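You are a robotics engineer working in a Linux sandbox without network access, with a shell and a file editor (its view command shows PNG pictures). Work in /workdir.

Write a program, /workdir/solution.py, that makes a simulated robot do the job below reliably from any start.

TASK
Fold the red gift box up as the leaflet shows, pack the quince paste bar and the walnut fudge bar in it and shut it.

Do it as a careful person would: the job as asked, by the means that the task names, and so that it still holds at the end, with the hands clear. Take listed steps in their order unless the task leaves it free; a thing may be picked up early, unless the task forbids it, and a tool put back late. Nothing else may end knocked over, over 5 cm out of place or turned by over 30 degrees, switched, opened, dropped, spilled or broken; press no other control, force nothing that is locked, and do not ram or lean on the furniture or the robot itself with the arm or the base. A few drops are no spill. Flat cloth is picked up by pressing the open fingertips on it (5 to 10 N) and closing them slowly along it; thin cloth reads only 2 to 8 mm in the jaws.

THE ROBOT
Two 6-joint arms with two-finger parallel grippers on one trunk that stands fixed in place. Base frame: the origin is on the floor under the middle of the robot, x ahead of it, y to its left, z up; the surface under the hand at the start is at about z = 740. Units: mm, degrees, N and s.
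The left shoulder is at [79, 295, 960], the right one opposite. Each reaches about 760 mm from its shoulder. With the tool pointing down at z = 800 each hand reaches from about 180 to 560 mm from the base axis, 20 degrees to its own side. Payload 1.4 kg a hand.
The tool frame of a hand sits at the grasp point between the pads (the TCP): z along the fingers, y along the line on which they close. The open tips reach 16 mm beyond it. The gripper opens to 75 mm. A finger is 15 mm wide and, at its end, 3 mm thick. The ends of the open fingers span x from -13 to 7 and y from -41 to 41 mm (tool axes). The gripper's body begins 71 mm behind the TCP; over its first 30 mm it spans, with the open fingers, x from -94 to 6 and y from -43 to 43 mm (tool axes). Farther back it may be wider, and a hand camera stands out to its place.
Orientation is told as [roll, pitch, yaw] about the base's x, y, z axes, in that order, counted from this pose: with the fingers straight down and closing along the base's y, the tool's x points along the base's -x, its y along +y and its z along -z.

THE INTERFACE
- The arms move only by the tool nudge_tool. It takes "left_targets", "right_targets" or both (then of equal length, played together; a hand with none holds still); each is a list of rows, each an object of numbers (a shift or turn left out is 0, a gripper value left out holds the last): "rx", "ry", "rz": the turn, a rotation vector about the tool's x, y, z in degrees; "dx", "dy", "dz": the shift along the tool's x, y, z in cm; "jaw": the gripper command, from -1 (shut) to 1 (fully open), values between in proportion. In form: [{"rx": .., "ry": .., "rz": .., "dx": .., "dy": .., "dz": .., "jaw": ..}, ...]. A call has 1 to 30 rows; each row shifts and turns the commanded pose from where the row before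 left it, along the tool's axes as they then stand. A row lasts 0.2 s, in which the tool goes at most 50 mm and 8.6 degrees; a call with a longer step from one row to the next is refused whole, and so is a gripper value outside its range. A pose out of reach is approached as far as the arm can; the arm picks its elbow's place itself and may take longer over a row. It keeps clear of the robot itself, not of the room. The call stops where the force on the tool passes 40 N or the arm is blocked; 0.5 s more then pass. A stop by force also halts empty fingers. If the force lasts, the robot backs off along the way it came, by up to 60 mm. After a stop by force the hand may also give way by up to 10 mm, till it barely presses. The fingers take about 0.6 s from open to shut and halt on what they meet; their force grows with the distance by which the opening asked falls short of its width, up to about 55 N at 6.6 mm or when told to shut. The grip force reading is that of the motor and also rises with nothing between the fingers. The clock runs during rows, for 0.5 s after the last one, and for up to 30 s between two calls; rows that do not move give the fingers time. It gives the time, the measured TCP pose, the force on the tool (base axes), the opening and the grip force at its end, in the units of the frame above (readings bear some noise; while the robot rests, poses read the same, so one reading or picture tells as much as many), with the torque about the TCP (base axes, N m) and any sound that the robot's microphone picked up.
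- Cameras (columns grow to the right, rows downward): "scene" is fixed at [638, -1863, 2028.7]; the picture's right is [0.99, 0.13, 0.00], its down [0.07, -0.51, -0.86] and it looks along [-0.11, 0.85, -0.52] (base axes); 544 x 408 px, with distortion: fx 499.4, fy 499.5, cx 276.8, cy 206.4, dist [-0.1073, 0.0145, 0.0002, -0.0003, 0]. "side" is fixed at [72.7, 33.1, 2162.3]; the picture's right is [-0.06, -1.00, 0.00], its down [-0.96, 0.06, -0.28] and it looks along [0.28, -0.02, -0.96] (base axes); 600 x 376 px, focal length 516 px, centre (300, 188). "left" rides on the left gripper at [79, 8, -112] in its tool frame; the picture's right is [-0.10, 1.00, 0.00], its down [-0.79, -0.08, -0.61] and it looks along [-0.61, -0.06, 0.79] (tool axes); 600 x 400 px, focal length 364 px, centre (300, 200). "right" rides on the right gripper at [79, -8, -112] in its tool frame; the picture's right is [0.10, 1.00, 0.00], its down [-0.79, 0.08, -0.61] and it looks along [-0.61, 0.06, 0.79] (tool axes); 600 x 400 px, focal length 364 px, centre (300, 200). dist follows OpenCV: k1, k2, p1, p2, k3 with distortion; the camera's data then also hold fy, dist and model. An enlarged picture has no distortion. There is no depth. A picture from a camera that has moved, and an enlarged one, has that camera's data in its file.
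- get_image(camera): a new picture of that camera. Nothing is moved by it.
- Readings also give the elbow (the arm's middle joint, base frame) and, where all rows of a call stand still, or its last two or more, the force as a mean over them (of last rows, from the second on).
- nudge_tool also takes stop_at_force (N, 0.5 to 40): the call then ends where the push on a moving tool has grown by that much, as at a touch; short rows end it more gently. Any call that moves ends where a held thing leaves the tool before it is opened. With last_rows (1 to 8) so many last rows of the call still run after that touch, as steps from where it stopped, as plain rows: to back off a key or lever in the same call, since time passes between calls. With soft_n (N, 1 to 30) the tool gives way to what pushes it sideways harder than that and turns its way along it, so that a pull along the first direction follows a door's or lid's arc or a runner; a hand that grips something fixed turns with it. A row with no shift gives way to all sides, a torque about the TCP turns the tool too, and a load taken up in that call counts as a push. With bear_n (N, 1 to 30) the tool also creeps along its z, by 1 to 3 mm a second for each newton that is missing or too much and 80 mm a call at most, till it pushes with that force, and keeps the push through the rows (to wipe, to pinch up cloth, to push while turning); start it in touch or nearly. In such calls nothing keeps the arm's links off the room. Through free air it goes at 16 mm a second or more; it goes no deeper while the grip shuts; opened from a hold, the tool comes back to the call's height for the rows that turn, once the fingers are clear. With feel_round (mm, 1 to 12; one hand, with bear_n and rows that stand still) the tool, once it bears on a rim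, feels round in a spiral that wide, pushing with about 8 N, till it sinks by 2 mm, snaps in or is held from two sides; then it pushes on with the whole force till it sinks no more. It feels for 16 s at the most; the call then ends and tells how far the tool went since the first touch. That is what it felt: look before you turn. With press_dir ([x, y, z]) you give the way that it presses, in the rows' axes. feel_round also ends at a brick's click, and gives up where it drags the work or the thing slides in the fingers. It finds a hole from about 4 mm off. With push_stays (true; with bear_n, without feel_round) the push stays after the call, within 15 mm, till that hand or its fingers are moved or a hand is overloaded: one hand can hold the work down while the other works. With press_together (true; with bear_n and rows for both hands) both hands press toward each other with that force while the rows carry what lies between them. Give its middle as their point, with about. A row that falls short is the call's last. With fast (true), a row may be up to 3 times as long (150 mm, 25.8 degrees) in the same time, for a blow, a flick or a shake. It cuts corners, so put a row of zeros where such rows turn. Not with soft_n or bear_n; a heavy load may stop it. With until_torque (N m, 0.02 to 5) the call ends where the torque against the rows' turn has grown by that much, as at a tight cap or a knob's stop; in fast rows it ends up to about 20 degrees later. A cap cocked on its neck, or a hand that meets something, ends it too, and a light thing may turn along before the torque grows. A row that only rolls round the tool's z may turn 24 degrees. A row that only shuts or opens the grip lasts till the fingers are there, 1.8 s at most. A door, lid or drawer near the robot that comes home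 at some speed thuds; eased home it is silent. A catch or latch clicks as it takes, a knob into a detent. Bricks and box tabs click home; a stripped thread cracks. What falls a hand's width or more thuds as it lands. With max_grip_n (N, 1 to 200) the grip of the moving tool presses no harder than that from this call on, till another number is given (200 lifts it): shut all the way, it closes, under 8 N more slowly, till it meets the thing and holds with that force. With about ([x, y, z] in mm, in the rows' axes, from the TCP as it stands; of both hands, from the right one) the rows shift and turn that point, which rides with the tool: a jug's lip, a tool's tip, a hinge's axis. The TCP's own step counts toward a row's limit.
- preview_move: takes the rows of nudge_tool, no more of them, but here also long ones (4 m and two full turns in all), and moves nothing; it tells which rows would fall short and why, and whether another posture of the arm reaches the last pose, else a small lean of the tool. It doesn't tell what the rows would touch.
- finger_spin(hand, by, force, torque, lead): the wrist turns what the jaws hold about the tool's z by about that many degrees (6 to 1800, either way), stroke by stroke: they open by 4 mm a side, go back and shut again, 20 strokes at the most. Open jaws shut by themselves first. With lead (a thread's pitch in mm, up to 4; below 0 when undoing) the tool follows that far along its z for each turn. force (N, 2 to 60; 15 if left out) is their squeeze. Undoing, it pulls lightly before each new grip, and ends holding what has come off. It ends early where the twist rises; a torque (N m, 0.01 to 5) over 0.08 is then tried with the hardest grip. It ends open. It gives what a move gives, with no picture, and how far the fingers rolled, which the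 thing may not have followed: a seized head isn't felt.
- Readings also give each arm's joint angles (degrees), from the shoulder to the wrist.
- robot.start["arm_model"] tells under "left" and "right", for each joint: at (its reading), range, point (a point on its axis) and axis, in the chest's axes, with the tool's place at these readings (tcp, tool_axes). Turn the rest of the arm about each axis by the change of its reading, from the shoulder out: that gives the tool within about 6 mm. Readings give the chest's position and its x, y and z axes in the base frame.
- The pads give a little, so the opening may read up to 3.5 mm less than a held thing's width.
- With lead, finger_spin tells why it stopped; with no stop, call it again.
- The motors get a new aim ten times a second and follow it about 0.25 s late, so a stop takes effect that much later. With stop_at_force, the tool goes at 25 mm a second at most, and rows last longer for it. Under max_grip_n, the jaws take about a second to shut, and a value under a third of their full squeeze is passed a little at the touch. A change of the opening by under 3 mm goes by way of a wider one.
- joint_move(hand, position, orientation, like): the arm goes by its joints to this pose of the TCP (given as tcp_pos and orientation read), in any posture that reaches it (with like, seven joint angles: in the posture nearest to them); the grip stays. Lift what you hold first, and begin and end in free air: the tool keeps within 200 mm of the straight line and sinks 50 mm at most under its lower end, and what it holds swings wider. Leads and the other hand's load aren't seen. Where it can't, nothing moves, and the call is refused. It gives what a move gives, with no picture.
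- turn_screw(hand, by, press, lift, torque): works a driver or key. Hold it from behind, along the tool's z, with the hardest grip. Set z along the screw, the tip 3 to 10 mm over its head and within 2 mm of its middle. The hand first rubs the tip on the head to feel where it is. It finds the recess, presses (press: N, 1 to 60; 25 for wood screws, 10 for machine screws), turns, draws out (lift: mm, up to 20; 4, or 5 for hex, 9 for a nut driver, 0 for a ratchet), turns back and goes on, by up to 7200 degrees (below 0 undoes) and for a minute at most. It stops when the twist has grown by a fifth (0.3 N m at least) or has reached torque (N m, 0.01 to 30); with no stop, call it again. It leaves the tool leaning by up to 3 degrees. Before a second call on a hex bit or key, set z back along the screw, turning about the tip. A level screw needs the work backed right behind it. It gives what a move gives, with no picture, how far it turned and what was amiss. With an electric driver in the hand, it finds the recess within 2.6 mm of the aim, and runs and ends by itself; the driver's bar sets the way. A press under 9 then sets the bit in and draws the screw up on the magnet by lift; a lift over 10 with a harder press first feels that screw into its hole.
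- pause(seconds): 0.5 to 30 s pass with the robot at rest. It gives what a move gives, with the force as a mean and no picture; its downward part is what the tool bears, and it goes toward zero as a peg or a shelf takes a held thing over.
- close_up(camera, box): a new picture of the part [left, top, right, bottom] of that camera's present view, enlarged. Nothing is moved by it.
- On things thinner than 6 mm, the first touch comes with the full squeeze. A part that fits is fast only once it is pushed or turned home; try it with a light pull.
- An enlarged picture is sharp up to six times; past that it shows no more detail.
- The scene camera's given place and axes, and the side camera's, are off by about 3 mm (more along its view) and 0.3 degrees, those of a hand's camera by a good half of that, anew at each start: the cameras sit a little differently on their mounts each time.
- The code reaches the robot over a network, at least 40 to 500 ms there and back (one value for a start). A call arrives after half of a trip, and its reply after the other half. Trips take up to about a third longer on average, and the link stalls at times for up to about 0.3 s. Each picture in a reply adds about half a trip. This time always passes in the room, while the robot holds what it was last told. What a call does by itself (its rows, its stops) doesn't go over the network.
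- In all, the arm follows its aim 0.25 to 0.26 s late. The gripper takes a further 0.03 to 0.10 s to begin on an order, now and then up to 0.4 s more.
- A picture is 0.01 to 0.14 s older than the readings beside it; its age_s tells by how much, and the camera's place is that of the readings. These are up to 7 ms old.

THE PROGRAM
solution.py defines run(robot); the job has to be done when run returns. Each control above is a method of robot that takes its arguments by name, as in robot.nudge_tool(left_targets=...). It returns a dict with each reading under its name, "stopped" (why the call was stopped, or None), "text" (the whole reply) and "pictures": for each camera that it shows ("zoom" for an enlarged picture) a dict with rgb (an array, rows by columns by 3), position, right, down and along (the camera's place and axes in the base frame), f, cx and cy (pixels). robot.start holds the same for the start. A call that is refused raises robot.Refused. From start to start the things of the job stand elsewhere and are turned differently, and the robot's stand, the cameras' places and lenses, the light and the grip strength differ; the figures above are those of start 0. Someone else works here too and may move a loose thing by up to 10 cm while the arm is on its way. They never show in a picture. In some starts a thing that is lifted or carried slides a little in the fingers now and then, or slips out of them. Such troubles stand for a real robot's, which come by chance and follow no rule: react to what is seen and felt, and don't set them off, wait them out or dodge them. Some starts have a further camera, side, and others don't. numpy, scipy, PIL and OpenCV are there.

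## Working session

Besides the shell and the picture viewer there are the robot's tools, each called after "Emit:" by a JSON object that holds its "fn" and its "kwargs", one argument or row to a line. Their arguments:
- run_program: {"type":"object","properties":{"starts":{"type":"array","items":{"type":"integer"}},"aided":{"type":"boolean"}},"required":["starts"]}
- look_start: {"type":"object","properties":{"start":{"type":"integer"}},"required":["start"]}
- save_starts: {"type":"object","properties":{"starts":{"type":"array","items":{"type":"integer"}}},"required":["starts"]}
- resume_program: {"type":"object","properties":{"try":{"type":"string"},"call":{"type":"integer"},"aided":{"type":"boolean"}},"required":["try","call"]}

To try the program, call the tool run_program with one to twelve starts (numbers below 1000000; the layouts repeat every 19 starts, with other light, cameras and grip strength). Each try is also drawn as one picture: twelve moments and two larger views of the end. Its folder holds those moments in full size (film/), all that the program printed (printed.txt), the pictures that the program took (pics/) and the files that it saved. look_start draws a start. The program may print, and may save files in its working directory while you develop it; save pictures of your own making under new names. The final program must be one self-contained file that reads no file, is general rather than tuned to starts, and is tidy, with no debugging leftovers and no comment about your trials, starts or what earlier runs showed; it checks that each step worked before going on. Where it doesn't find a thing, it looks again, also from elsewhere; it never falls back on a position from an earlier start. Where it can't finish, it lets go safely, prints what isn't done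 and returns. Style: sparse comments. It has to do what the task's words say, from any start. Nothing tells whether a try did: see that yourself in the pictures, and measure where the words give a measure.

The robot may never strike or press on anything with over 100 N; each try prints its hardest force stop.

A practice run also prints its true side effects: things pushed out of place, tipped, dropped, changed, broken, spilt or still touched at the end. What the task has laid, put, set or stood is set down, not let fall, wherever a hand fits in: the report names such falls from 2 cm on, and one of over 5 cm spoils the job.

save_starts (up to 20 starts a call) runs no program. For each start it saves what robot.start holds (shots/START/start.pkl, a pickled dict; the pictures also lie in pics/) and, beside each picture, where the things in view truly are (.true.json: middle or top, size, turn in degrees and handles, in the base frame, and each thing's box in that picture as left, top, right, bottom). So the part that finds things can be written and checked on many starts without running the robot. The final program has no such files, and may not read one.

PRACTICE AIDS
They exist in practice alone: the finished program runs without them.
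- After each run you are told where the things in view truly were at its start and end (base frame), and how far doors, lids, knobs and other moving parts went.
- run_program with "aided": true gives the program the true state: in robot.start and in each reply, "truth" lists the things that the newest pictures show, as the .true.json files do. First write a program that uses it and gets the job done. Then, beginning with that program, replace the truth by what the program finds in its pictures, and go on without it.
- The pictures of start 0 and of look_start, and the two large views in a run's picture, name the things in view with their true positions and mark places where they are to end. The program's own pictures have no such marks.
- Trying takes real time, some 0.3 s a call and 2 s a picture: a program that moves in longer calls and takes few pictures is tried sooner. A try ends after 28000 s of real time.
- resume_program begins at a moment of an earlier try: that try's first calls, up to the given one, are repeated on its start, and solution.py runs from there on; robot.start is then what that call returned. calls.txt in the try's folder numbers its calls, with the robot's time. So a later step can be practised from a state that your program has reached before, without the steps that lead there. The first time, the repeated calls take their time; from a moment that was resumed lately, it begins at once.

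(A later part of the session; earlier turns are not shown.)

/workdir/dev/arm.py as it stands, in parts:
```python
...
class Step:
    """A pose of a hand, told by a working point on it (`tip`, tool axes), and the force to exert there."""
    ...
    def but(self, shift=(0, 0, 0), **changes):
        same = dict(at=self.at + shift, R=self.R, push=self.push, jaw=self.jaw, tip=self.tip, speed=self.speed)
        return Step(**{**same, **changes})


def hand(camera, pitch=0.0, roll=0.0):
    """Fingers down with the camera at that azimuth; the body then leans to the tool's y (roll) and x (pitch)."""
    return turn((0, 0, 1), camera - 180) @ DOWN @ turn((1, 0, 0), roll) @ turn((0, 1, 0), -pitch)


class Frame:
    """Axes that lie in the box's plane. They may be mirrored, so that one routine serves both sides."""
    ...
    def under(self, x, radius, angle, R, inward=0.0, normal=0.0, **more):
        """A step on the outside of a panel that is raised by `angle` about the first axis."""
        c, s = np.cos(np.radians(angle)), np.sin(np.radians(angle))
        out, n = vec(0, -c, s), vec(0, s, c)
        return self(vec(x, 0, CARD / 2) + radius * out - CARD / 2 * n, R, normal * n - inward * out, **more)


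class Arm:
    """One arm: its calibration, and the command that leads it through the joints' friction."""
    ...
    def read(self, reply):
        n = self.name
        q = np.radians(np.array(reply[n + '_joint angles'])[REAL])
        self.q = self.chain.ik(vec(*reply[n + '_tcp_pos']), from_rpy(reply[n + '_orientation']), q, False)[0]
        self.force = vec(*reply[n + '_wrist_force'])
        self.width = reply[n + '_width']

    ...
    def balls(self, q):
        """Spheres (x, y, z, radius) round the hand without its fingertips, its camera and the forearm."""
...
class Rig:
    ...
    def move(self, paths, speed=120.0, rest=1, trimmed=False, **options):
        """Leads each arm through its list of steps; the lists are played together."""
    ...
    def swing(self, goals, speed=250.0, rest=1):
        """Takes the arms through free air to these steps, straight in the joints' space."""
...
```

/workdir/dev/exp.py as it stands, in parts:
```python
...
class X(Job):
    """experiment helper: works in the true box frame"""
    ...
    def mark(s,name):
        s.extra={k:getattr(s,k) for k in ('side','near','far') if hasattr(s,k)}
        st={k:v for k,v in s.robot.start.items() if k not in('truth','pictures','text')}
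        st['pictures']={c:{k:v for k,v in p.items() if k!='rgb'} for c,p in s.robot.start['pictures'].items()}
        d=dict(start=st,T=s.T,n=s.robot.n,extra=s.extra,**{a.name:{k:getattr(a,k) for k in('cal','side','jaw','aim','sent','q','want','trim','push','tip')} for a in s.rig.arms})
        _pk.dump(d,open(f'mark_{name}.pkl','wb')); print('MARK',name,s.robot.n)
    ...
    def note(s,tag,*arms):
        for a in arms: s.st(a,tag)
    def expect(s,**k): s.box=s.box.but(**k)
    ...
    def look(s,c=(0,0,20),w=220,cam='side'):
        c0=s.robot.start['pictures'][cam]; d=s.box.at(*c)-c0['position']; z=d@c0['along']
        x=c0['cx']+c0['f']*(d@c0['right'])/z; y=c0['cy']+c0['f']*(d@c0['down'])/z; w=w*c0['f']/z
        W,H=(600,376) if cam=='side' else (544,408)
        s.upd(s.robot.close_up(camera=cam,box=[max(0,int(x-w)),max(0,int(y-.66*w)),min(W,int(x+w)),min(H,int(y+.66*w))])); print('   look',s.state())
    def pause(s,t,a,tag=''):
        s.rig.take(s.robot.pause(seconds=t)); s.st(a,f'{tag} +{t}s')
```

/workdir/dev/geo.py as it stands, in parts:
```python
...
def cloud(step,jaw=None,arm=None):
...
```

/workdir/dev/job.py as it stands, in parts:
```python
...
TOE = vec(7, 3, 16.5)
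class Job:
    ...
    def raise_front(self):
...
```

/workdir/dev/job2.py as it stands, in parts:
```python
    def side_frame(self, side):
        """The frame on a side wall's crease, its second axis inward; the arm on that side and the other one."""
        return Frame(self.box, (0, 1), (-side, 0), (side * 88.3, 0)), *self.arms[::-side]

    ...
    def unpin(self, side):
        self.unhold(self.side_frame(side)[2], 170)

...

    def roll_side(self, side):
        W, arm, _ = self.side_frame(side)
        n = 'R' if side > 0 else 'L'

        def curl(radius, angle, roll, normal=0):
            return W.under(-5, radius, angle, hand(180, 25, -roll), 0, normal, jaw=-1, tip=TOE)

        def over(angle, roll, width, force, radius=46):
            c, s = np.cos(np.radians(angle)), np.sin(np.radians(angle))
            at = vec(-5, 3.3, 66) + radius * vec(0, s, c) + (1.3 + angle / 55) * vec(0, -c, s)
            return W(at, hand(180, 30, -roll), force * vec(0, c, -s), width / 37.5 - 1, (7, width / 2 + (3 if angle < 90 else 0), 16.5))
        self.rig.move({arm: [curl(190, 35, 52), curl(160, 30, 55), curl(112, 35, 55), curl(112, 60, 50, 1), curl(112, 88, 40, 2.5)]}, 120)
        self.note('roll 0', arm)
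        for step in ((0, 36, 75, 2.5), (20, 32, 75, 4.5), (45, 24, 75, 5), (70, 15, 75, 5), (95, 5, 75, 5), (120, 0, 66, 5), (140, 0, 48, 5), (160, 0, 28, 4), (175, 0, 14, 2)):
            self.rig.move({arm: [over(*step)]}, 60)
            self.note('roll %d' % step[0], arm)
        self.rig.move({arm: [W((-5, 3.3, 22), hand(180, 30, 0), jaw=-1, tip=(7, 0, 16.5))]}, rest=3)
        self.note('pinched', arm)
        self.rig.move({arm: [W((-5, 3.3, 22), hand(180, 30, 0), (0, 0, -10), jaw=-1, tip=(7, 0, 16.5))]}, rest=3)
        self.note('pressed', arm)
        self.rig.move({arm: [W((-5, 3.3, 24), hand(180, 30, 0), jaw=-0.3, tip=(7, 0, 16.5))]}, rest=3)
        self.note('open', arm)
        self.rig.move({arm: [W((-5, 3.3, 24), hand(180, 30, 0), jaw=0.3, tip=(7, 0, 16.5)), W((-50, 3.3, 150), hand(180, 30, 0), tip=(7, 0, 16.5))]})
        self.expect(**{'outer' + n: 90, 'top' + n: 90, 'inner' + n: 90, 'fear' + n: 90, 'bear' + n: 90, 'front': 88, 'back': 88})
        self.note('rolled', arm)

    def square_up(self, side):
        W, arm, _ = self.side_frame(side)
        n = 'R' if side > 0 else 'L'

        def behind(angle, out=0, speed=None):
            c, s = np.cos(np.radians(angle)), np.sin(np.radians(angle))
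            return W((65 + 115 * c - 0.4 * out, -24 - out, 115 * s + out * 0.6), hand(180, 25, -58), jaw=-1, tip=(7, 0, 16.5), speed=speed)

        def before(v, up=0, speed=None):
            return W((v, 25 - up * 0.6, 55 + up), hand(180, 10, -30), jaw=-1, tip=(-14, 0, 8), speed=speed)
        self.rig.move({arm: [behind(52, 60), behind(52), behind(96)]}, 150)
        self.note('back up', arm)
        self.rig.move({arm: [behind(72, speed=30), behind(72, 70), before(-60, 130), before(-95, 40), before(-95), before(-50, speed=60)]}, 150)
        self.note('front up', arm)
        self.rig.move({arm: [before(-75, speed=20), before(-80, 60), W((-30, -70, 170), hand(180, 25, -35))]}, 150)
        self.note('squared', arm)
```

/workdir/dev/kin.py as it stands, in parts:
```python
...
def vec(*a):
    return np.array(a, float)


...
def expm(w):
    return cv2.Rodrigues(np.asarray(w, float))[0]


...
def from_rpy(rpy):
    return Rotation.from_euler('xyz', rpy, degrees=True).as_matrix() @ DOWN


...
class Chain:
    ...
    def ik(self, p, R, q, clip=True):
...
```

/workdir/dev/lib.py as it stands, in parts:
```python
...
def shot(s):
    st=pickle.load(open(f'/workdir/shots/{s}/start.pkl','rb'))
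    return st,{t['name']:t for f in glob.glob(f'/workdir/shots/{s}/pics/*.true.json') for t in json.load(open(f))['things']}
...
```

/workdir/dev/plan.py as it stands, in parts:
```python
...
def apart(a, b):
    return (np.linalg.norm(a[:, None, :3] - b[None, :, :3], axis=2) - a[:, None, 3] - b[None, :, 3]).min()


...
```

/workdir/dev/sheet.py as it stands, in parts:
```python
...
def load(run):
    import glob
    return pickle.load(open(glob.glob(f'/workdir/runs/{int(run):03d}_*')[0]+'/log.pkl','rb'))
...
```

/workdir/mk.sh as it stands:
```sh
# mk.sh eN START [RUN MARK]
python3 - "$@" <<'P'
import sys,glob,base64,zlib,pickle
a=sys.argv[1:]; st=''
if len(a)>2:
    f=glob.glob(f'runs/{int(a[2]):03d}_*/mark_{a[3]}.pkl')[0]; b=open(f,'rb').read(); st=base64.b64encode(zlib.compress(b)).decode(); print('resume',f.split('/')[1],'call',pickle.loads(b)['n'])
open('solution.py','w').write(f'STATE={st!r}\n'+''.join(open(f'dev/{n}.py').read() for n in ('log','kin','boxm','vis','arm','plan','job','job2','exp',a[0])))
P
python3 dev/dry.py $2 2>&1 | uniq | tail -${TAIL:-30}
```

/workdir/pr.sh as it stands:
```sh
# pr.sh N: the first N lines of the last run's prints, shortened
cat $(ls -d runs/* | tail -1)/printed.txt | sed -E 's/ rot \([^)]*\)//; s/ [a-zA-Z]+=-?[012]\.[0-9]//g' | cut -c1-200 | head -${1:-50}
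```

```bash
cd /workdir
python3 - <<'P'
s=open('dev/job2.py').read()
a=s.index("    def roll_side(self, side):"); b=s.index("    def square_up(self, side):")
new='''    def hold_lid(self, side):
        """Takes the lid by its top with the other arm, sets the back wall upright and presses the box down by it."""
        other = self.side_frame(side)[2]
        F = Frame(self.box, (side, 0), origin=(0, 54.1))

        def at(v, height, roll=0, jaw=1, push=(0, 0, 0), speed=None):
            return F((-15, v, height), hand(180, 25, roll), push, jaw, (0, 0, 16.5), speed)
        lean = 229 * np.cos(np.radians(self.box['back']))
        self.rig.swing({other: at(lean - 10, 260, -15)})
        self.rig.move({other: [at(lean - 10, 195, -15), at(-28, 203, 0)]}, 120)
        self.note('lid up', other)
        self.rig.move({other: [at(-3, 203, 0, -0.7), at(-3, 203, 0, -1)]}, 60, rest=2)
        self.rig.move({other: [at(-3, 202, 0, -1, (0, 0, -12))]})
        self.expect(back=90)
        self.note('lid held', other)

    def roll_side(self, side):
        W, arm, _ = self.side_frame(side)
        n = 'R' if side > 0 else 'L'

        def curl(radius, angle, roll, normal=0):
            return W.under(-5, radius, angle, hand(180, 25, -roll), 0, normal, jaw=-1, tip=TOE)

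        def over(angle, roll, width, force, radius=46):
            c, s = np.cos(np.radians(angle)), np.sin(np.radians(angle))
            at = vec(-5, 3.3, 67) + radius * vec(0, s, c) + (1.3 + angle / 55) * vec(0, -c, s)
            return W(at, hand(180, 30, -roll), force * vec(0, c, -s), width / 37.5 - 1, (7, width / 2 + (3 if angle < 90 else 0), 16.5))

        def pinch(width, down=0, height=22):
            return W((-5, 3.3, height), hand(180, 30, 0), (0, 0, -down), width / 37.5 - 1, (7, 0, 16.5))
        self.rig.move({arm: [curl(190, 35, 52), curl(160, 30, 55), curl(112, 35, 55), curl(112, 60, 50, 1), curl(112, 88, 40, 2.5)]}, 120)
        self.note('roll 0', arm)
        for step in ((0, 36, 75, 2.5), (20, 32, 75, 4.5), (45, 24, 75, 5), (70, 15, 75, 5), (95, 5, 75, 5), (120, 0, 66, 5), (140, 0, 48, 5), (160, 0, 28, 4)):
            self.rig.move({arm: [over(*step)]}, 60)
            self.note('roll %d' % step[0], arm)
        for tag, step in (('w14', pinch(14)), ('pinched', pinch(0)), ('pressed', pinch(0, 12)), ('open', pinch(26))):
            self.rig.move({arm: [step]}, rest=3)
            self.note(tag, arm)
        self.rig.move({arm: [pinch(48), W((-50, 3.3, 150), hand(180, 30, 0), tip=(7, 0, 16.5))]})
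        self.expect(**{'outer' + n: 90, 'top' + n: 90, 'inner' + n: 90, 'fear' + n: 90, 'bear' + n: 90, 'front': 88, 'back': 88})
        self.note('rolled', arm)

'''
open('dev/job2.py','w').write(s[:a]+new+s[b:])
P
cat > dev/e19.py <<'E'
def go(robot):
    x=X(robot); x.side=1
    x.unpin(-1); x.hold_lid(-1); x.mark('lid'); x.look((-130,0,30),w=95)
    x.roll_side(-1); x.mark('rollL'); x.look(w=200)
E
HIT=1 sh mk.sh e19 17 46 outer
```

```text
resume 046_start17 call 107
call 108 touch r/base/fing@0 r/front/fing@0 r/fearR/fing@0 r/bearR/fing@0 r/outerR/fing@0 r/fearR/body@1
call 110 touch r/tuck/fing@3
call 123 touch l/fearL/fing@0 l/bearL/fing@0
call 124 touch l/fearL/fing@0 l/bearL/fing@0
call 126 touch l/fearL/fing@0 l/outerL/fing@0 l/bearL/fing@2
call 127 touch l/outerL/fing@0
sim time 35.89999999999998
```

Emit:
{"fn": "resume_program", "kwargs": {
  "try": "046_start17",
  "call": 107,
  "aided": true
}}

```text
start 17: the program crashed; ended at 328 s after 12 calls; force stops 0; side effects: gift box flap is still touched; gift box left inner is still touched; picture: runs/049_start17/film.png
truly, at the start (base frame, mm): red gift box middle [458.0, -45.0, 741.0], turned -49.0 degrees; quince paste bar middle [435.0, 341.0, 749.0], turned -130.0 degrees; red gift box inside top [461.0, -43.0, 743.0], turned -49.0 degrees; walnut fudge bar middle [392.0, -300.0, 749.0], turned -36.0 degrees; red gift box left inner wall middle [333.0, 101.0, 741.0], turned to 0.0 degrees (shut 90.0, open 0.0); red gift box left wall top middle [356.0, 74.0, 741.0], turned to 0.0 degrees (shut 90.0, open 0.0); red gift box left front ear middle [322.0, -18.0, 741.0], turned to -0.0 degrees (shut 90.0, open 0.0); red gift box left outer wall middle [379.0, 47.0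, 741.0], turned to -0.0 degrees (shut 90.0, open 0.0); red gift box left back ear middle [452.0, 93.0, 741.0], turned to 0.0 degrees (shut 90.0, open 0.0); red gift box front wall middle [392.0, -101.0, 741.0], turned to 0.0 degrees (shut 90.0, open 0.0); red gift box left lid wing middle [522.0, 143.0, 741.0], turned to 0.0 degrees (shut 90.0, open 0.0); red gift box back wall middle [524.0, 11.0, 741.0], turned to -0.0 degrees (shut 90.0, open 0.0); red gift box right front ear middle [464.0, -183.0, 741.0], turned to -0.0 degrees (shut 90.0, open 0.0); red gift box lid middle [588.0, 66.0, 741.0], turned to -0.0 degrees (shut 90.0, open 0.0); red gift box right outer wall middle [536.0, -137.0, 741.0], turned to -0.0 degrees (shut 90.0, open 0.0)
truly, at the end (base frame, mm): red gift box middle [373.0, -3.0, 742.0], turned -93.0 degrees; quince paste bar middle [435.0, 341.0, 749.0], turned -130.0 degrees; red gift box inside top [376.0, -4.0, 743.0], turned -93.0 degrees; walnut fudge bar middle [392.0, -300.0, 749.0], turned -36.0 degrees; red gift box left wall top middle [378.0, 86.0, 808.0], turned to 71.1 degrees (shut 90.0, open 0.0); red gift box tuck flap middle [474.0, -10.0, 932.0], turned to 15.8 degrees (shut 90.0, open 0.0); red gift box left back ear middle [422.0, 80.0, 779.0], turned to 87.5 degrees (shut 90.0, open 0.0); red gift box left inner wall middle [376.0, 52.0, 805.0], turned to 30.6 degrees (shut 90.0, open 0.0); red gift box left outer wall middle [378.0, 87.0, 774.0], turned to 85.6 degrees (shut 90.0, open 0.0); red gift box left lid wing middle [469.0, 92.0, 853.0], turned to 1.2 degrees (shut 90.0, open 0.0); red gift box left front ear middle [343.0, 84.0, 776.0], turned to 88.5 degrees (shut 90.0, open 0.0); red gift box lid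 middle [463.0, -9.0, 853.0], turned to 9.4 degrees (shut 90.0, open 0.0); red gift box back wall middle [439.0, -7.0, 772.0], turned to 67.4 degrees (shut 90.0, open 0.0); red gift box right lid wing middle [457.0, -110.0, 853.0], turned to 0.0 degrees (shut 90.0, open 0.0); red gift box front wall middle [314.0, 0.0, 773.0], turned to 81.1 degrees (shut 90.0, open 0.0); red gift box right back ear middle [412.0, -98.0, 779.0], turned to 72.3 degrees (shut 90.0, open 0.0)
truly, parts that move: red gift box left inner wall turns from 90 (shut) to 0 (open) degrees: 0 at the start, 0 to 30.6 on the way, 30.6 at the end; red gift box left wall top turns from 90 (shut) to 0 (open) degrees: 0 at the start, 0 to 71.1 on the way, 71.1 at the end; red gift box left front ear turns from 90 (shut) to 0 (open) degrees: -0 at the start, -0 to 102 on the way, 88.5 at the end; red gift box left outer wall turns from 90 (shut) to 0 (open) degrees: -0 at the start, -0 to 92 on the way, 85.6 at the end; red gift box left back ear turns from 90 (shut) to 0 (open) degrees: 0 at the start, 0 to 96.1 on the way, 87.5 at the end; red gift box front wall turns from 90 (shut) to 0 (open) degrees: 0 at the start, 0 to 82.3 on the way, 81.1 at the end; red gift box left lid wing turns from 90 (shut) to 0 (open) degrees: 0 at the start, 0 to 1.3 on the way, 1.2 at the end; red gift box back wall turns from 90 (shut) to 0 (open) degrees: -0 at the start, -0 to 79.8 on the way, 67.4 at the end
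lid up r 110 tip (15 57 198) err (-3 4 5) rot (1 1 0) F (-3 4 1) w75.0 | innerL=1.3 topL=1.3 fearL=83 outerL=40 bearL=73 wingL=1.3 back=79 fearR=83 lid=1.4 bearR=72 box 375,-4,742 -94 0
lid held r 112 tip (12 95 199) err (1 -7 3) rot (-2 0 0) F (-1 0 12) w2.1 | innerL=1.2 topL=1.2 fearL=83 outerL=38 bearL=72 wingL=1.3 back=71 fearR=83 lid=8 tuck=14 bearR=72 box 373,-3,742 -94 1
MARK lid 112
   look innerL=1.2 topL=1.2 fearL=83 outerL=38 bearL=72 wingL=1.3 back=71 fearR=83 lid=8 tuck=14 bearR=72 box 373,-3,742 -94 1
roll 0 l 114 tip (-90 27 113) err (-6 5 0) rot (1 1 1) F (0 0 -3) w0.0 | innerL=2.7 topL=4 fearL=89 outerL=86 bearL=88 front=81 wingL=1.3 back=69 lid=9 tuck=14 bearR=72 box 373,-3,742 -94 0
roll 0 l 115 tip (-81 29 115) err (-6 5 -2) rot (0 1 1) F (1 4 -2) w74.4 | innerL=5 topL=5 fearL=89 outerL=89 bearL=89 front=81 wingL=1.3 back=68 lid=9 tuck=15 bearR=72 box 373,-3,742 -93 0
roll 20 l 116 tip (-67 28 110) err (-5 5 1) rot (1 0 1) F (-1 -1 -2) w74.3 | innerL=10 topL=13 fearL=95 outerL=91 bearL=92 front=81 wingL=1.3 back=68 lid=9 tuck=15 bearR=72 box 373,-3,742 -93 0
roll 45 l 117 tip (-50 28 98) err (-5 5 3) rot (1 0 1) F (-3 -3 2) w74.9 | innerL=14 topL=33 fearL=102 outerL=92 bearL=96 front=81 wingL=1.2 back=68 lid=9 tuck=15 bearR=72 box 373,-3,742 -93 0
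roll 70 l 118 tip (-41 28 79) err (-2 4 6) rot (1 0 0) F (-3 -3 3) w74.9 | innerL=15 topL=61 fearL=91 outerL=90 bearL=96 front=81 wingL=1.2 back=68 lid=9 tuck=16 bearR=72 box 373,-3,742 -93 0
real time 33.3 calls 119
Traceback (most recent call last):
  File "solution.py", line 956, in run
    try: go(robot)
         ~~^^^^^^^
  File "solution.py", line 1031, in go
    x.roll_side(-1); x.mark('rollL'); x.look(w=200)
    ~~~~~~~~~~~^^^^
  File "solution.py", line 916, in roll_side
    self.rig.move({arm: [over(*step)]}, 60)
    ~~~~~~~~~~~~~^^^^^^^^^^^^^^^^^^^^^^^^^^
  File "solution.py", line 540, in move
    return self.play(rows, **options)
           ~~~~~~~~~^^^^^^^^^^^^^^^^^
  File "solution.py", line 511, in play
    raise Failed([l for l in reply['text'].split('\n') if 'out of reach' in l][0])
<run_path>.Failed: left hand out of reach, approached as far as the arm can: row 2 (row 2: the arm would meet the other arm; short by 5.0 mm and 5.0 degrees)
```

```bash
cd /workdir; sh pr.sh 8
```

```text
lid up r 110 tip (15 57 198) err (-3 4 5) F (-3 4 1) w75.0 | fearL=83 outerL=40 bearL=73 back=79 fearR=83 bearR=72 box 375,-4,742 -94 0
lid held r 112 tip (12 95 199) err (1 -7 3) F (-1 0 12) w2.1 | fearL=83 outerL=38 bearL=72 back=71 fearR=83 lid=8 tuck=14 bearR=72 box 373,-3,742 -94 1
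MARK lid 112
   look fearL=83 outerL=38 bearL=72 back=71 fearR=83 lid=8 tuck=14 bearR=72 box 373,-3,742 -94 1
roll 0 l 114 tip (-90 27 113) err (-6 5 0) F (0 0 -3) w0.0 | topL=4 fearL=89 outerL=86 bearL=88 front=81 back=69 lid=9 tuck=14 bearR=72 box 373,-3,742 -94 0
roll 0 l 115 tip (-81 29 115) err (-6 5 -2) F (1 4 -2) w74.4 | innerL=5 topL=5 fearL=89 outerL=89 bearL=89 front=81 back=68 lid=9 tuck=15 bearR=72 box 373,-3,742 -93 0
roll 20 l 116 tip (-67 28 110) err (-5 5 1) F (-1 -1 -2) w74.3 | innerL=10 topL=13 fearL=95 outerL=91 bearL=92 front=81 back=68 lid=9 tuck=15 bearR=72 box 373,-3,742 -93 0
roll 45 l 117 tip (-50 28 98) err (-5 5 3) F (-3 -3 2) w74.9 | innerL=14 topL=33 fearL=102 outerL=92 bearL=96 front=81 back=68 lid=9 tuck=15 bearR=72 box 373,-3,742 -93 0
```

View /workdir/runs/049_start17/film.png

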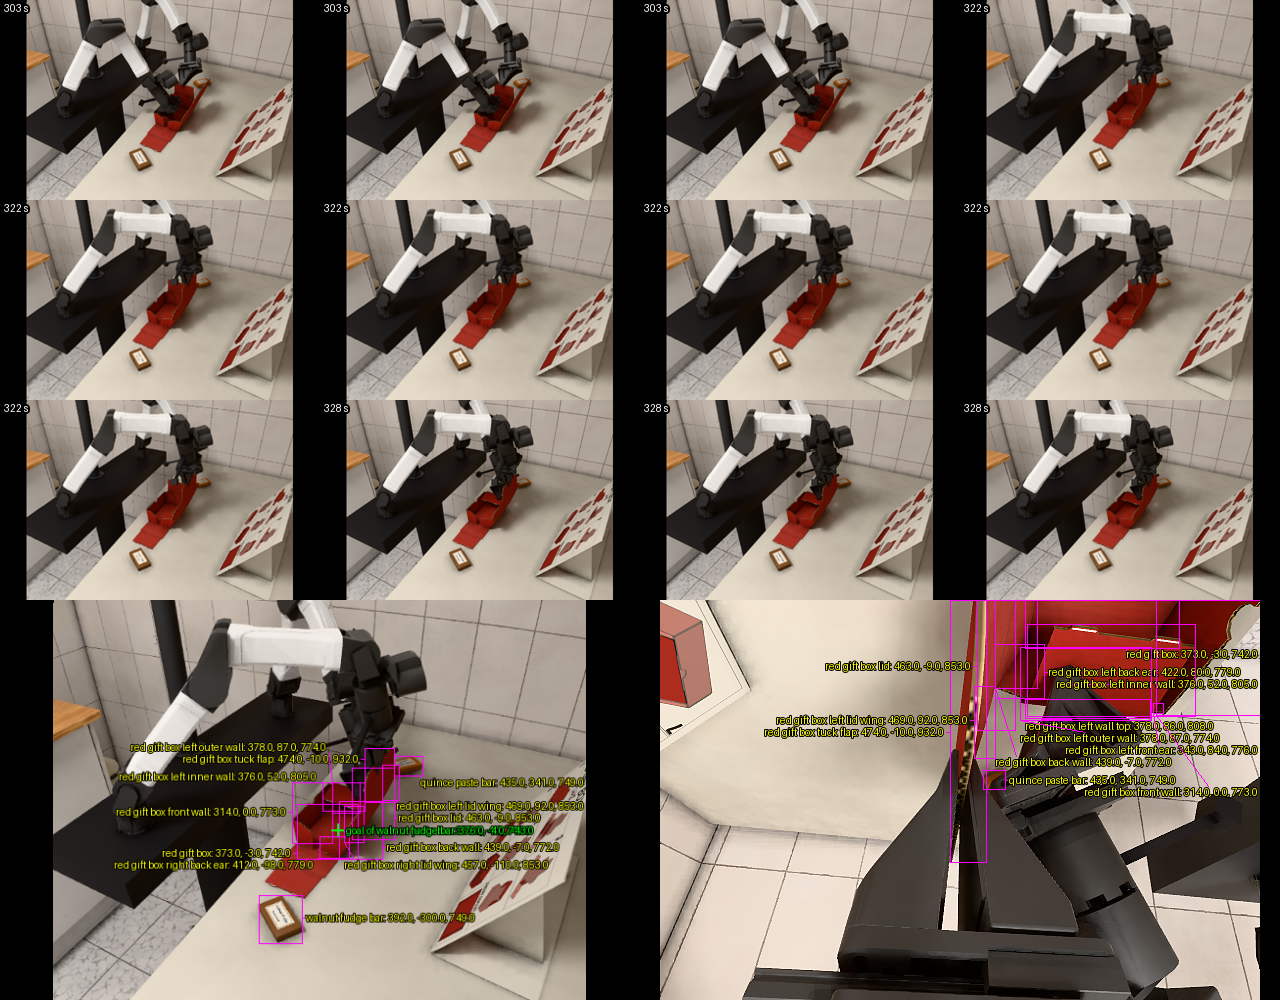

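```bash
cd /workdir; python3 - <<'P'
s=open('dev/job2.py').read()
a=s.index("        def at(v, height, roll=0, jaw=1"); b=s.index("    def roll_side(self, side):")
new='''        def at(v, height, jaw=-1, push=0, speed=None):
            return F((-52, v, height), hand(180, 40), (0, 0, -push), jaw, (0, 0, 16.5), speed)
        c, s = np.cos(np.radians(self.box['back'])), np.sin(np.radians(self.box['back']))
        around = at(185 * c, 150 * s, 1)
        self.rig.swing({other: around.but(-100 * around.R[:, 2])})
        self.rig.move({other: [around, at(150 * c, 150 * s, -0.3), at(100 * c, 152, -1), at(0, 165)]}, 100, rest=2)
        self.note('lid up', other)
        self.rig.move({other: [at(0, 147, speed=30), at(0, 147, push=10)]})
        self.note('lid down', other)
        self.rig.move({other: [at(-9, 147, push=10, speed=20)]})
        self.expect(back=90)
        self.note('lid held', other)

'''
open('dev/job2.py','w').write(s[:a]+new+s[b:])
P
HIT=1 sh mk.sh e19 17 46 outer
```

```text
resume 046_start17 call 107
call 108 touch r/base/fing@0 r/front/fing@0 r/fearR/fing@0 r/bearR/fing@0 r/outerR/fing@0 r/fearR/body@1
call 110 touch r/tuck/fing@5
call 123 touch l/fearL/fing@0 l/bearL/fing@0
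call 124 touch l/fearL/fing@0 l/bearL/fing@0
call 126 touch l/fearL/fing@0 l/outerL/fing@0 l/bearL/fing@2
call 127 touch l/outerL/fing@0
sim time 36.89999999999999
```

Emit:
{"fn": "resume_program", "kwargs": {
  "try": "046_start17",
  "call": 107,
  "aided": true
}}

```text
start 17: the program ran to its end; ended at 342 s after 21 calls; force stops 0; side effects: gift box lid is still touched; gift box flap is still touched; picture: runs/050_start17/film.png
truly, at the start (base frame, mm): red gift box middle [458.0, -45.0, 741.0], turned -49.0 degrees; quince paste bar middle [435.0, 341.0, 749.0], turned -130.0 degrees; red gift box inside top [461.0, -43.0, 743.0], turned -49.0 degrees; walnut fudge bar middle [392.0, -300.0, 749.0], turned -36.0 degrees; red gift box left inner wall middle [333.0, 101.0, 741.0], turned to 0.0 degrees (shut 90.0, open 0.0); red gift box left wall top middle [356.0, 74.0, 741.0], turned to 0.0 degrees (shut 90.0, open 0.0); red gift box left front ear middle [322.0, -18.0, 741.0], turned to -0.0 degrees (shut 90.0, open 0.0); red gift box left outer wall middle [379.0, 47.0, 741.0], turned to -0.0 degrees (shut 90.0, open 0.0); red gift box left back ear middle [452.0, 93.0, 741.0], turned to 0.0 degrees (shut 90.0, open 0.0); red gift box front wall middle [392.0, -101.0, 741.0], turned to 0.0 degrees (shut 90.0, open 0.0); red gift box left lid wing middle [522.0, 143.0, 741.0], turned to 0.0 degrees (shut 90.0, open 0.0); red gift box back wall middle [524.0, 11.0, 741.0], turned to -0.0 degrees (shut 90.0, open 0.0); red gift box right front ear middle [464.0, -183.0, 741.0], turned to -0.0 degrees (shut 90.0, open 0.0); red gift box lid middle [588.0, 66.0, 741.0], turned to -0.0 degrees (shut 90.0, open 0.0); red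 gift box right outer wall middle [536.0, -137.0, 741.0], turned to -0.0 degrees (shut 90.0, open 0.0)
truly, at the end (base frame, mm): red gift box middle [403.0, -1.0, 742.0], turned -96.0 degrees; quince paste bar middle [435.0, 341.0, 749.0], turned -130.0 degrees; red gift box inside top [407.0, -1.0, 743.0], turned -96.0 degrees; walnut fudge bar middle [392.0, -300.0, 749.0], turned -36.0 degrees; red gift box right lid wing middle [460.0, -108.0, 857.0], turned to 0.0 degrees (shut 90.0, open 0.0); red gift box tuck flap middle [467.0, -7.0, 938.0], turned to -0.3 degrees (shut 90.0, open 0.0); red gift box lid middle [471.0, -8.0, 857.0], turned to 17.8 degrees (shut 90.0, open 0.0); red gift box left inner wall middle [414.0, 101.0, 813.0], turned to 70.3 degrees (shut 90.0, open 0.0); red gift box right back ear middle [434.0, -96.0, 777.0], turned to 72.2 degrees (shut 90.0, open 0.0); red gift box left lid wing middle [481.0, 93.0, 857.0], turned to 1.2 degrees (shut 90.0, open 0.0); red gift box left wall top middle [417.0, 129.0, 795.0], turned to 31.3 degrees (shut 90.0, open 0.0); red gift box left front ear middle [377.0, 90.0, 776.0], turned to 82.9 degrees (shut 90.0, open 0.0); red gift box back wall middle [465.0, -7.0, 773.0], turned to 75.3 degrees (shut 90.0, open 0.0); red gift box left outer wall middle [415.0, 108.0, 767.0], turned to 50.7 degrees (shut 90.0, open 0.0); red gift box left back ear middle [452.0, 86.0, 777.0], turned to 74.9 degrees (shut 90.0, open 0.0); red gift box right front ear middle [359.0, -85.0, 776.0], turned to 82.6 degrees (shut 90.0, open 0.0)
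truly, parts that move: red gift box left inner wall turns from 90 (shut) to 0 (open) degrees: 0 at the start, 0 to 124.3 on the way, 70.3 at the end; red gift box left wall top turns from 90 (shut) to 0 (open) degrees: 0 at the start, 0 to 63 on the way, 31.3 at the end; red gift box left front ear turns from 90 (shut) to 0 (open) degrees: -0 at the start, -0 to 99.7 on the way, 82.9 at the end; red gift box left outer wall turns from 90 (shut) to 0 (open) degrees: -0 at the start, -0 to 91.7 on the way, 50.7 at the end; red gift box left back ear turns from 90 (shut) to 0 (open) degrees: 0 at the start, 0 to 97 on the way, 74.9 at the end; red gift box front wall turns from 90 (shut) to 0 (open) degrees: 0 at the start, 0 to 82.3 on the way, 81.1 at the end; red gift box left lid wing turns from 90 (shut) to 0 (open) degrees: 0 at the start, 0 to 1.3 on the way, 1.2 at the end; red gift box back wall turns from 90 (shut) to 0 (open) degrees: -0 at the start, -0 to 77.4 on the way, 75.3 at the end
75.2 | innerL=5 topL=5 fearL=89 outerL=89 bearL=89 front=81 wingL=1.3 back=73 lid=20 bearR=72 box 402,-5,742 -95 0
roll 20 l 116 tip (-68 -3 109) err (-5 5 2) rot (1 1 1) F (-2 0 -3) w74.6 | innerL=11 topL=13 fearL=93 outerL=91 bearL=92 front=81 wingL=1.2 back=73 lid=20 bearR=72 box 402,-5,741 -95 0
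roll 45 l 117 tip (-51 -3 98) err (-4 5 4) rot (1 0 1) F (-3 -4 2) w75.1 | innerL=14 topL=34 fearL=100 outerL=92 bearL=96 front=81 wingL=1.2 back=73 lid=20 bearR=72 box 402,-5,741 -95 0
roll 70 l 118 tip (-42 -3 78) err (-2 5 7) rot (1 0 0) F (-1 -3 2) w75.1 | innerL=17 topL=59 fearL=92 outerL=91 bearL=97 front=81 wingL=1.2 back=74 lid=20 bearR=72 box 402,-5,741 -95 0
roll 95 l 119 tip (-47 -3 54) err (7 5 12) rot (1 -2 0) F (-3 -4 3) w75.1 | innerL=51 topL=63 fearL=90 outerL=90 bearL=96 front=81 wingL=1.2 back=74 lid=20 bearR=72 box 402,-5,741 -95 0
roll 120 l 120 tip (-53 0 38) err (8 2 9) rot (1 -2 0) F (-2 -3 3) w66.1 | innerL=80 topL=58 fearL=89 outerL=88 bearL=89 front=81 wingL=1.2 back=74 lid=20 bearR=72 box 402,-5,741 -95 0
roll 140 l 121 tip (-59 3 30) err (7 -2 5) rot (-1 -1 0) F (2 0 6) w47.8 | innerL=95 topL=52 fearL=89 outerL=89 bearL=89 front=81 wingL=1.2 back=74 lid=20 bearR=72 box 403,-3,741 -95 0
roll 160 l 122 tip (-62 2 28) err (1 -3 -3) rot (-1 -1 0) F (3 -3 8) w28.4 | innerL=104 topL=49 fearL=89 outerL=89 bearL=89 front=81 wingL=1.2 back=74 lid=20 bearR=72 box 404,0,741 -96 0
w14 l 123 tip (-78 2 29) err (-3 -4 -7) rot (-1 0 0) F (1 -2 12) w18.0 | innerL=117 topL=48 fearL=90 outerL=90 bearL=89 front=81 wingL=1.2 back=74 lid=19 bearR=72 box 404,0,741 -96 0
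pinched l 124 tip (-84 2 27) err (1 -3 -5) rot (-1 -1 1) F (-1 0 7) w8.5 | innerL=124 topL=54 fearL=90 outerL=90 bearL=90 front=81 wingL=1.2 back=74 lid=19 bearR=72 box 404,-1,741 -96 0
pressed l 125 tip (-83 1 26) err (1 -2 -4) rot (-1 -1 1) F (-1 -4 23) w8.1 | innerL=124 topL=56 fearL=90 outerL=90 bearL=90 front=81 wingL=1.2 back=75 lid=18 bearR=72 box 404,-1,741 -96 0
open l 126 tip (-76 4 24) err (-7 -6 -2) rot (-1 2 1) F (1 -1 5) w27.2 | innerL=119 topL=36 fearL=90 outerL=90 bearL=89 front=81 wingL=1.2 back=75 lid=18 bearR=72 box 404,-1,741 -96 0
rolled l 127 tip (-86 -46 151) err (5 1 -1) rot (0 0 -1) F (0 1 -2) w48.5 | innerL=70 topL=31 fearL=83 outerL=51 bearL=75 wingL=1.2 back=75 fearR=83 lid=18 bearR=72 box 403,-1,742 -96 0
MARK rollL 127
   look innerL=70 topL=31 fearL=83 outerL=51 bearL=75 wingL=1.2 back=75 fearR=83 lid=18 bearR=72 box 403,-1,742 -96 0
real time 72.5 calls 128
```

```bash
cd /workdir; sh pr.sh 8
```

```text
lid up r 110 tip (46 63 161) err (0 0 4) F (-2 5 1) w2.2 | outerL=40 bearL=72 front=82 back=77 fearR=83 lid=7 bearR=72 box 402,-9,748 -95 5
lid down r 111 tip (49 68 142) err (0 -5 5) F (2 0 11) w2.2 | outerL=38 front=82 back=75 fearR=83 lid=17 bearR=72 box 402,-5,742 -95 0
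lid held r 112 tip (49 67 143) err (0 -14 4) F (-2 4 9) w2.2 | outerL=38 front=82 back=73 fearR=83 lid=20 bearR=72 box 402,-5,742 -95 0
MARK lid 112
   look outerL=38 front=82 back=73 fearR=83 lid=20 bearR=72 box 402,-5,742 -95 0
roll 0 l 114 tip (-89 -3 114) err (-6 5 0) F (0 -1 -3) w0.1 | topL=4 fearL=89 outerL=86 bearL=88 front=81 back=73 lid=20 bearR=72 box 402,-5,742 -95 0
roll 0 l 115 tip (-81 -3 115) err (-7 4 -2) F (1 4 -1) w75.2 | innerL=5 topL=5 fearL=89 outerL=89 bearL=89 front=81 back=73 lid=20 bearR=72 box 402,-5,742 -95 0
roll 20 l 116 tip (-68 -3 109) err (-5 5 2) F (-2 0 -3) w74.6 | innerL=11 topL=13 fearL=93 outerL=91 bearL=92 front=81 back=73 lid=20 bearR=72 box 402,-5,741 -95 0
```

```bash
cd /workdir
cat > dev/e20.py <<'E'
def go(robot):
    x=X(robot)
    def push_wall(arm, F, pitch, way):
        def bend(radius, angle, roll, normal=0):
            return F.under(-20, radius, angle, hand(180, pitch, -roll), 0, normal, jaw=-1, tip=TOE)
        x.rig.move({arm: [bend(*point) for point in way] + [bend(54, 100, 45, 6), bend(55, 120, 42, 6.5), bend(55, 140, 38, 8)]}, 70)
        x.note('pushed', arm)
        for a,r,f in ((144,34,11),(149,30,15),(154,26,20),(158,24,25)):
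            x.rig.move({arm: [bend(54, a, r, f)]},rest=3); x.note('pushed %d'%f, arm)
        x.pause(6,arm)
        x.rig.move({arm: [bend(54, 145, 34, 6),bend(54, 120, 42, 3), bend(54, 100, 45, 1), bend(54, 75, 45).but(speed=20), bend(120, 45, 40)]}, 60)
    x.push_wall=push_wall
    x.raise_front()
E
HIT=1 sh mk.sh e20 17 43 back
```

```text
resume 043_start17 call 57
ARMS CLOSE 16 [375.  36. 691.] [409. -42. 784.]
ARMS CLOSE 12 [375.  36. 691.] [405. -41. 774.]
ARMS CLOSE 11 [375.  36. 691.] [400. -41. 759.]
ARMS CLOSE 18 [375.  36. 691.] [392. -45. 741.]
ARMS CLOSE 14 [375.  36. 691.] [383. -52. 723.]
call 69 touch r/base/fing@0 r/front/fing@0
ARMS CLOSE 10 [375.  36. 691.] [ 366. -171.  848.]
call 70 touch l/base/fing@0 l/back/fing@0 l/lid/body@0 l/bearL/body@0 l/outerL/fing@0 l/back/body@1 l/wingL/body@1
sim time 35.99999999999999
```

Emit:
{"fn": "resume_program", "kwargs": {
  "try": "043_start17",
  "call": 57,
  "aided": true
}}

```text
start 17: the program crashed; ended at 170 s after 10 calls; force stops 0; side effects: gift box is still touched; gift box front is still touched; gift box lid is still touched; picture: runs/051_start17/film.png
truly, at the start (base frame, mm): red gift box middle [458.0, -45.0, 741.0], turned -49.0 degrees; quince paste bar middle [435.0, 341.0, 749.0], turned -130.0 degrees; red gift box inside top [461.0, -43.0, 743.0], turned -49.0 degrees; walnut fudge bar middle [392.0, -300.0, 749.0], turned -36.0 degrees; red gift box left inner wall middle [333.0, 101.0, 741.0], turned to 0.0 degrees (shut 90.0, open 0.0); red gift box left wall top middle [356.0, 74.0, 741.0], turned to 0.0 degrees (shut 90.0, open 0.0); red gift box left front ear middle [322.0, -18.0, 741.0], turned to -0.0 degrees (shut 90.0, open 0.0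); red gift box left outer wall middle [379.0, 47.0, 741.0], turned to -0.0 degrees (shut 90.0, open 0.0); red gift box left back ear middle [452.0, 93.0, 741.0], turned to 0.0 degrees (shut 90.0, open 0.0); red gift box front wall middle [392.0, -101.0, 741.0], turned to 0.0 degrees (shut 90.0, open 0.0); red gift box left lid wing middle [522.0, 143.0, 741.0], turned to 0.0 degrees (shut 90.0, open 0.0); red gift box back wall middle [524.0, 11.0, 741.0], turned to -0.0 degrees (shut 90.0, open 0.0); red gift box right front ear middle [464.0, -183.0, 741.0], turned to -0.0 degrees (shut 90.0, open 0.0); red gift box lid middle [588.0, 66.0, 741.0], turned to -0.0 degrees (shut 90.0, open 0.0); red gift box right outer wall middle [536.0, -137.0, 741.0], turned to -0.0 degrees (shut 90.0, open 0.0)
truly, at the end (base frame, mm): red gift box middle [440.0, -35.0, 741.0], turned -20.0 degrees; quince paste bar middle [435.0, 341.0, 749.0], turned -130.0 degrees; red gift box inside top [442.0, -31.0, 743.0], turned -20.0 degrees; walnut fudge bar middle [392.0, -300.0, 749.0], turned -36.0 degrees; red gift box front wall middle [432.0, -57.0, 753.0], turned to 159.3 degrees (shut 90.0, open 0.0); red gift box back wall middle [461.0, 23.0, 773.0], turned to 77.8 degrees (shut 90.0, open 0.0); red gift box left front ear middle [342.0, -34.0, 774.0], turned to -70.3 degrees (shut 90.0, open 0.0); red gift box left back ear middle [359.0, 59.0, 772.0], turned to -0.9 degrees (shut 90.0, open 0.0); red gift box left outer wall middle [326.0, 6.0, 741.0], turned to 0.0 degrees (shut 90.0, open 0.0); red gift box right front ear middle [517.0, -97.0, 774.0], turned to -70.3 degrees (shut 90.0, open 0.0); red gift box lid middle [467.0, 40.0, 856.0], turned to -0.1 degrees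 (shut 90.0, open 0.0); red gift box left wall top middle [293.0, 18.0, 742.0], turned to -0.0 degrees (shut 90.0, open 0.0); red gift box left lid wing middle [372.0, 74.0, 856.0], turned to -0.0 degrees (shut 90.0, open 0.0); red gift box right outer wall middle [554.0, -76.0, 741.0], turned to 0.0 degrees (shut 90.0, open 0.0); red gift box right back ear middle [563.0, -14.0, 772.0], turned to -0.9 degrees (shut 90.0, open 0.0); red gift box left inner wall middle [260.0, 30.0, 742.0], turned to -0.0 degrees (shut 90.0, open 0.0)
truly, parts that move: red gift box left inner wall turns from 90 (shut) to 0 (open) degrees: 0 at the start, 0 to 0 on the way, -0 at the end; red gift box left wall top turns from 90 (shut) to 0 (open) degrees: 0 at the start, 0 to 0 on the way, -0 at the end; red gift box left front ear turns from 90 (shut) to 0 (open) degrees: -0 at the start, -70.3 to 0.1 on the way, -70.3 at the end; red gift box left outer wall turns from 90 (shut) to 0 (open) degrees: -0 at the start, -0 to 3.8 on the way, 0 at the end; red gift box left back ear turns from 90 (shut) to 0 (open) degrees: 0 at the start, -7.2 to 0 on the way, -0.9 at the end; red gift box front wall turns from 90 (shut) to 0 (open) degrees: 0 at the start, 0 to 159.3 on the way, 159.3 at the end; red gift box left lid wing turns from 90 (shut) to 0 (open) degrees: 0 at the start, 0 to 0 on the way, -0 at the end; red gift box back wall turns from 90 (shut) to 0 (open) degrees: -0 at the start, -0.4 to 138.5 on the way, 77.8 at the end
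hold l 62 tip (-37 24 -2) err (3 2 1) rot (0 0 1) F (-2 0 23) w0.1 | bearL=-1.0 front=13 back=79 bearR=-1.0 box 440,-35,741 -20 0
pushed r 63 tip (-21 -15 35) err (2 3 3) rot (1 0 0) F (-3 -7 7) w0.0 | fearL=-6 bearL=-1.0 front=138 back=79 fearR=-6 bearR=-1.0 box 440,-35,741 -20 0
pushed 11 r 64 tip (-22 -12 31) err (2 2 3) rot (1 -1 1) F (-2 -7 9) w0.0 | fearL=-15 bearL=-1.0 front=142 back=79 fearR=-15 bearR=-1.0 box 440,-35,741 -20 0
pushed 15 r 65 tip (-22 -9 27) err (3 2 3) rot (1 -1 0) F (-1 -7 13) w0.0 | fearL=-26 bearL=-1.0 front=146 back=79 fearR=-26 bearR=-1.0 box 440,-35,741 -20 0
pushed 20 r 66 tip (-23 -7 23) err (4 2 3) rot (1 -2 0) F (-1 -11 18) w0.0 | fearL=-40 bearL=-1.0 front=150 back=78 fearR=-40 bearR=-1.0 box 440,-35,741 -20 0
real time 26.3 calls 67
Traceback (most recent call last):
  File "solution.py", line 958, in run
    try: go(robot)
         ~~^^^^^^^
  File "solution.py", line 1042, in go
    x.raise_front()
    ~~~~~~~~~~~~~^^
  File "solution.py", line 802, in raise_front
    self.push_wall(front_arm, front, 5, [(85, 4, 52), (54, 5, 52), (52, 25, 50, 2), (52, 48, 48, 5), (53, 75, 47, 6)])
    ~~~~~~~~~~~~~~^^^^^^^^^^^^^^^^^^^^^^^^^^^^^^^^^^^^^^^^^^^^^^^^^^^^^^^^^^^^^^^^^^^^^^^^^^^^^^^^^^^^^^^^^^^^^^^^^^^^
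  File "solution.py", line 1038, in push_wall
    x.rig.move({arm: [bend(54, a, r, f)]},rest=3); x.note('pushed %d'%f, arm)
    ~~~~~~~~~~^^^^^^^^^^^^^^^^^^^^^^^^^^^^^^^^^^^
  File "solution.py", line 540, in move
    return self.play(rows, **options)
           ~~~~~~~~~^^^^^^^^^^^^^^^^^
  File "solution.py", line 511, in play
    raise Failed([l for l in reply['text'].split('\n') if 'out of reach' in l][0])
<run_path>.Failed: right hand out of reach, approached as far as the arm can: row 1 (row 1: the arm would meet the other arm; short by 19.0 mm and 5.0 degrees)
```

```bash
cd /workdir; cat dev/lib.py; grep -l "meet the other arm" runs/*/printed.txt; cat > dev/t23.py <<'E'
from lib import *
import glob,pickle
def sent_track(run):
    log=pickle.load(open(glob.glob(f'/workdir/runs/{run:03d}_*/log.pkl')[0],'rb'))
    return log
for run in (49,51):
    log=sent_track(run)
    for name,k,r in log[-2:]:
        print(run,name,[l for l in r.get('text','').split('\n') if 'reach' in l], r.get('left_tcp_pos'),r.get('left_orientation'),r.get('right_tcp_pos'),r.get('right_orientation'))
E
python3 dev/t23.py
```

```text
import sys,pickle,json,glob,time
sys.path.insert(0,'/workdir/dev'); import sheet
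for _f in ('kin','boxm','vis','arm','plan','geo'): exec(compile(open(f'/workdir/dev/{_f}.py').read(),_f,'exec'))
np.set_printoptions(precision=1,suppress=True,linewidth=170)
def shot(s):
    st=pickle.load(open(f'/workdir/shots/{s}/start.pkl','rb'))
    return st,{t['name']:t for f in glob.glob(f'/workdir/shots/{s}/pics/*.true.json') for t in json.load(open(f))['things']}
def overlay(view,box,shift=None):
    im=view.rgb.copy()
    for n,(R,t) in box.panels().items():
        x=view.project(np.array([(u,v,CARD/2) for u,v in PANELS[n][3]])@R.T+t,shift)
        cv2.polylines(im,[np.int32(np.clip(x-.5,-2e4,2e4)*8)],True,(0,255,0),1,cv2.LINE_AA,3)
    return im
runs/013_start12/printed.txt
runs/041_start17/printed.txt
runs/049_start17/printed.txt
runs/051_start17/printed.txt
49 nudge_tool [] [406.5, 81.1, 823.7] [-15.7, -27.3, 1.0] [469.0, -19.6, 963.1] [-6.3, -28.2, 88.6]
49 nudge_tool ['left hand out of reach, approached as far as the arm can: row 2 (row 2: the arm would meet the other arm; short by 5.0 mm and 5.0 degrees)'] [406.7, 84.3, 815.7] [-6.5, -28.0, -3.1] [469.3, -19.6, 963.0] [-6.4, -28.2, 88.6]
51 nudge_tool [] [416.8, -0.3, 756.3] [-1.5, -18.5, -22.0] [415.0, -33.2, 787.9] [29.2, -5.2, -22.9]
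51 nudge_tool ['right hand out of reach, approached as far as the arm can: row 1 (row 1: the arm would meet the other arm; short by 19.0 mm and 5.0 degrees)'] [416.7, -0.4, 756.4] [-1.9, -18.3, -21.3] [415.7, -30.1, 781.2] [28.6, -5.6, -23.0]
```

```bash
cd /workdir; cat > dev/t23.py <<'E'
from lib import *
def track(run,mrun,mark,st):
    log=pickle.load(open(glob.glob(f'/workdir/runs/{run:03d}_*/log.pkl')[0],'rb'))
    d=pickle.load(open(glob.glob(f'/workdir/runs/{mrun:03d}_*/mark_{mark}.pkl')[0],'rb'))
    start=shot(st)[0]; A={h:Arm(h,start) for h in ('left','right')}
    P={h:d[h]['sent'] for h in A}; Q={h:d[h]['aim'] for h in A}; J={h:d[h]['jaw'] for h in A}
    for n,(name,k,r) in enumerate(log):
        if name!='nudge_tool': continue
        rows={h:k.get(h+'_targets') for h in A}; best=[]
        for i in range(len(rows['left'] or rows['right'])):
            for h in A:
                if rows[h]:
                    w=rows[h][i];p,R=P[h]; P[h]=p+R@vec(w['dx'],w['dy'],w['dz'])*10,R@expm(np.radians([w['rx'],w['ry'],w['rz']])); J[h]=w['jaw']; Q[h]=A[h].chain.ik(*P[h],Q[h])[0]
            C=[cloud(Step(*P[h],tip=(0,0,0)),J[h]) for h in A]
            dd,j=cKDTree(C[0][0]).query(C[1][0]); m=dd.argmin()
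            best.append((round(dd[m]),C[0][1][j[m]]+'/'+C[1][1][m],round(apart(*(A[h].balls(Q[h]) for h in A))),i+1))
        f=[l[-75:] for l in r['text'].split('\n') if 'out of reach' in l]
        if f: print(run,n,'FAIL',best[:4],f)
        elif min(best)[0]<45: print(run,n,min(best),min(b[2] for b in best))
track(49,46,'outer',17); track(51,43,'back',17); track(47,46,'outer',17); track(50,46,'outer',17)
E
python3 dev/t23.py
```

```text
49 12 FAIL [(45, 'fing/fing', 31, 1), (39, 'fing/tip', 19, 2), (33, 'fing/tip', 18, 3)] [' (row 2: the arm would meet the other arm; short by 5.0 mm and 5.0 degrees)']
51 6 (1, 'body/tip', 12, 20) 12
51 7 (3, 'body/tip', 6, 2) 6
51 8 (9, 'body/fing', 3, 2) 3
51 9 (9, 'body/fing', 9, 2) 9
51 10 FAIL [(11, 'body/body', 5, 1), (9, 'body/body', 6, 2), (9, 'body/body', 6, 3), (9, 'body/body', 6, 4)] ['(row 1: the arm would meet the other arm; short by 19.0 mm and 5.0 degrees)']
```

```bash
cd /workdir; python3 - <<'P'
s=open('dev/t23.py').read()
s=s.replace("C=[cloud(Step(*P[h],tip=(0,0,0)),J[h]) for h in A]","M={h:P[h] if rows[h] else (vec(*r[h+'_tcp_pos']),from_rpy(r[h+'_orientation'])) for h in A}; C=[cloud(Step(*M[h],tip=(0,0,0)),J[h]) for h in A]")
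s=s.replace("A[h].balls(Q[h])","A[h].balls(A[h].chain.ik(*M[h],Q[h])[0])").replace("<45","<70")
open('dev/t23b.py','w').write(s)
P
python3 dev/t23b.py
```

```text
49 10 (64, 'fing/tip', 90, 3) 90
49 11 (52, 'fing/tip', 66, 3) 66
49 12 FAIL [(57, 'fing/tip', 59, 1), (64, 'body/tip', 54, 2), (57, 'fing/tip', 52, 3)] [' (row 2: the arm would meet the other arm; short by 5.0 mm and 5.0 degrees)']
51 6 (4, 'body/fing', 16, 20) 16
51 7 (3, 'body/fing', 8, 2) 8
51 8 (1, 'body/body', 6, 2) 6
51 9 (2, 'body/body', -1, 2) -1
51 10 FAIL [(7, 'body/body', 2, 1), (5, 'body/body', 2, 2), (5, 'body/body', 2, 3), (5, 'body/body', 2, 4)] ['(row 1: the arm would meet the other arm; short by 19.0 mm and 5.0 degrees)']
47 3 (61, 'tip/body', 112, 3) 112
47 4 (50, 'fing/body', 93, 3) 93
47 5 (37, 'fing/body', 74, 3) 74
47 6 (24, 'fing/body', 46, 3) 44
47 7 (28, 'fing/body', 30, 3) 29
47 8 (37, 'fing/body', 31, 1) 31
47 9 (54, 'body/body', 39, 1) 39
47 10 (52, 'body/body', 41, 2) 41
47 11 (45, 'body/body', 40, 2) 40
47 12 (48, 'body/body', 40, 1) 40
47 13 (46, 'fing/body', 41, 2) 41
47 14 (35, 'fing/body', 40, 2) 40
50 12 (60, 'fing/tip', 74, 3) 74
50 13 (62, 'fing/tip', 70, 1) 68
50 20 (51, 'fing/fing', 76, 8) 69
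```

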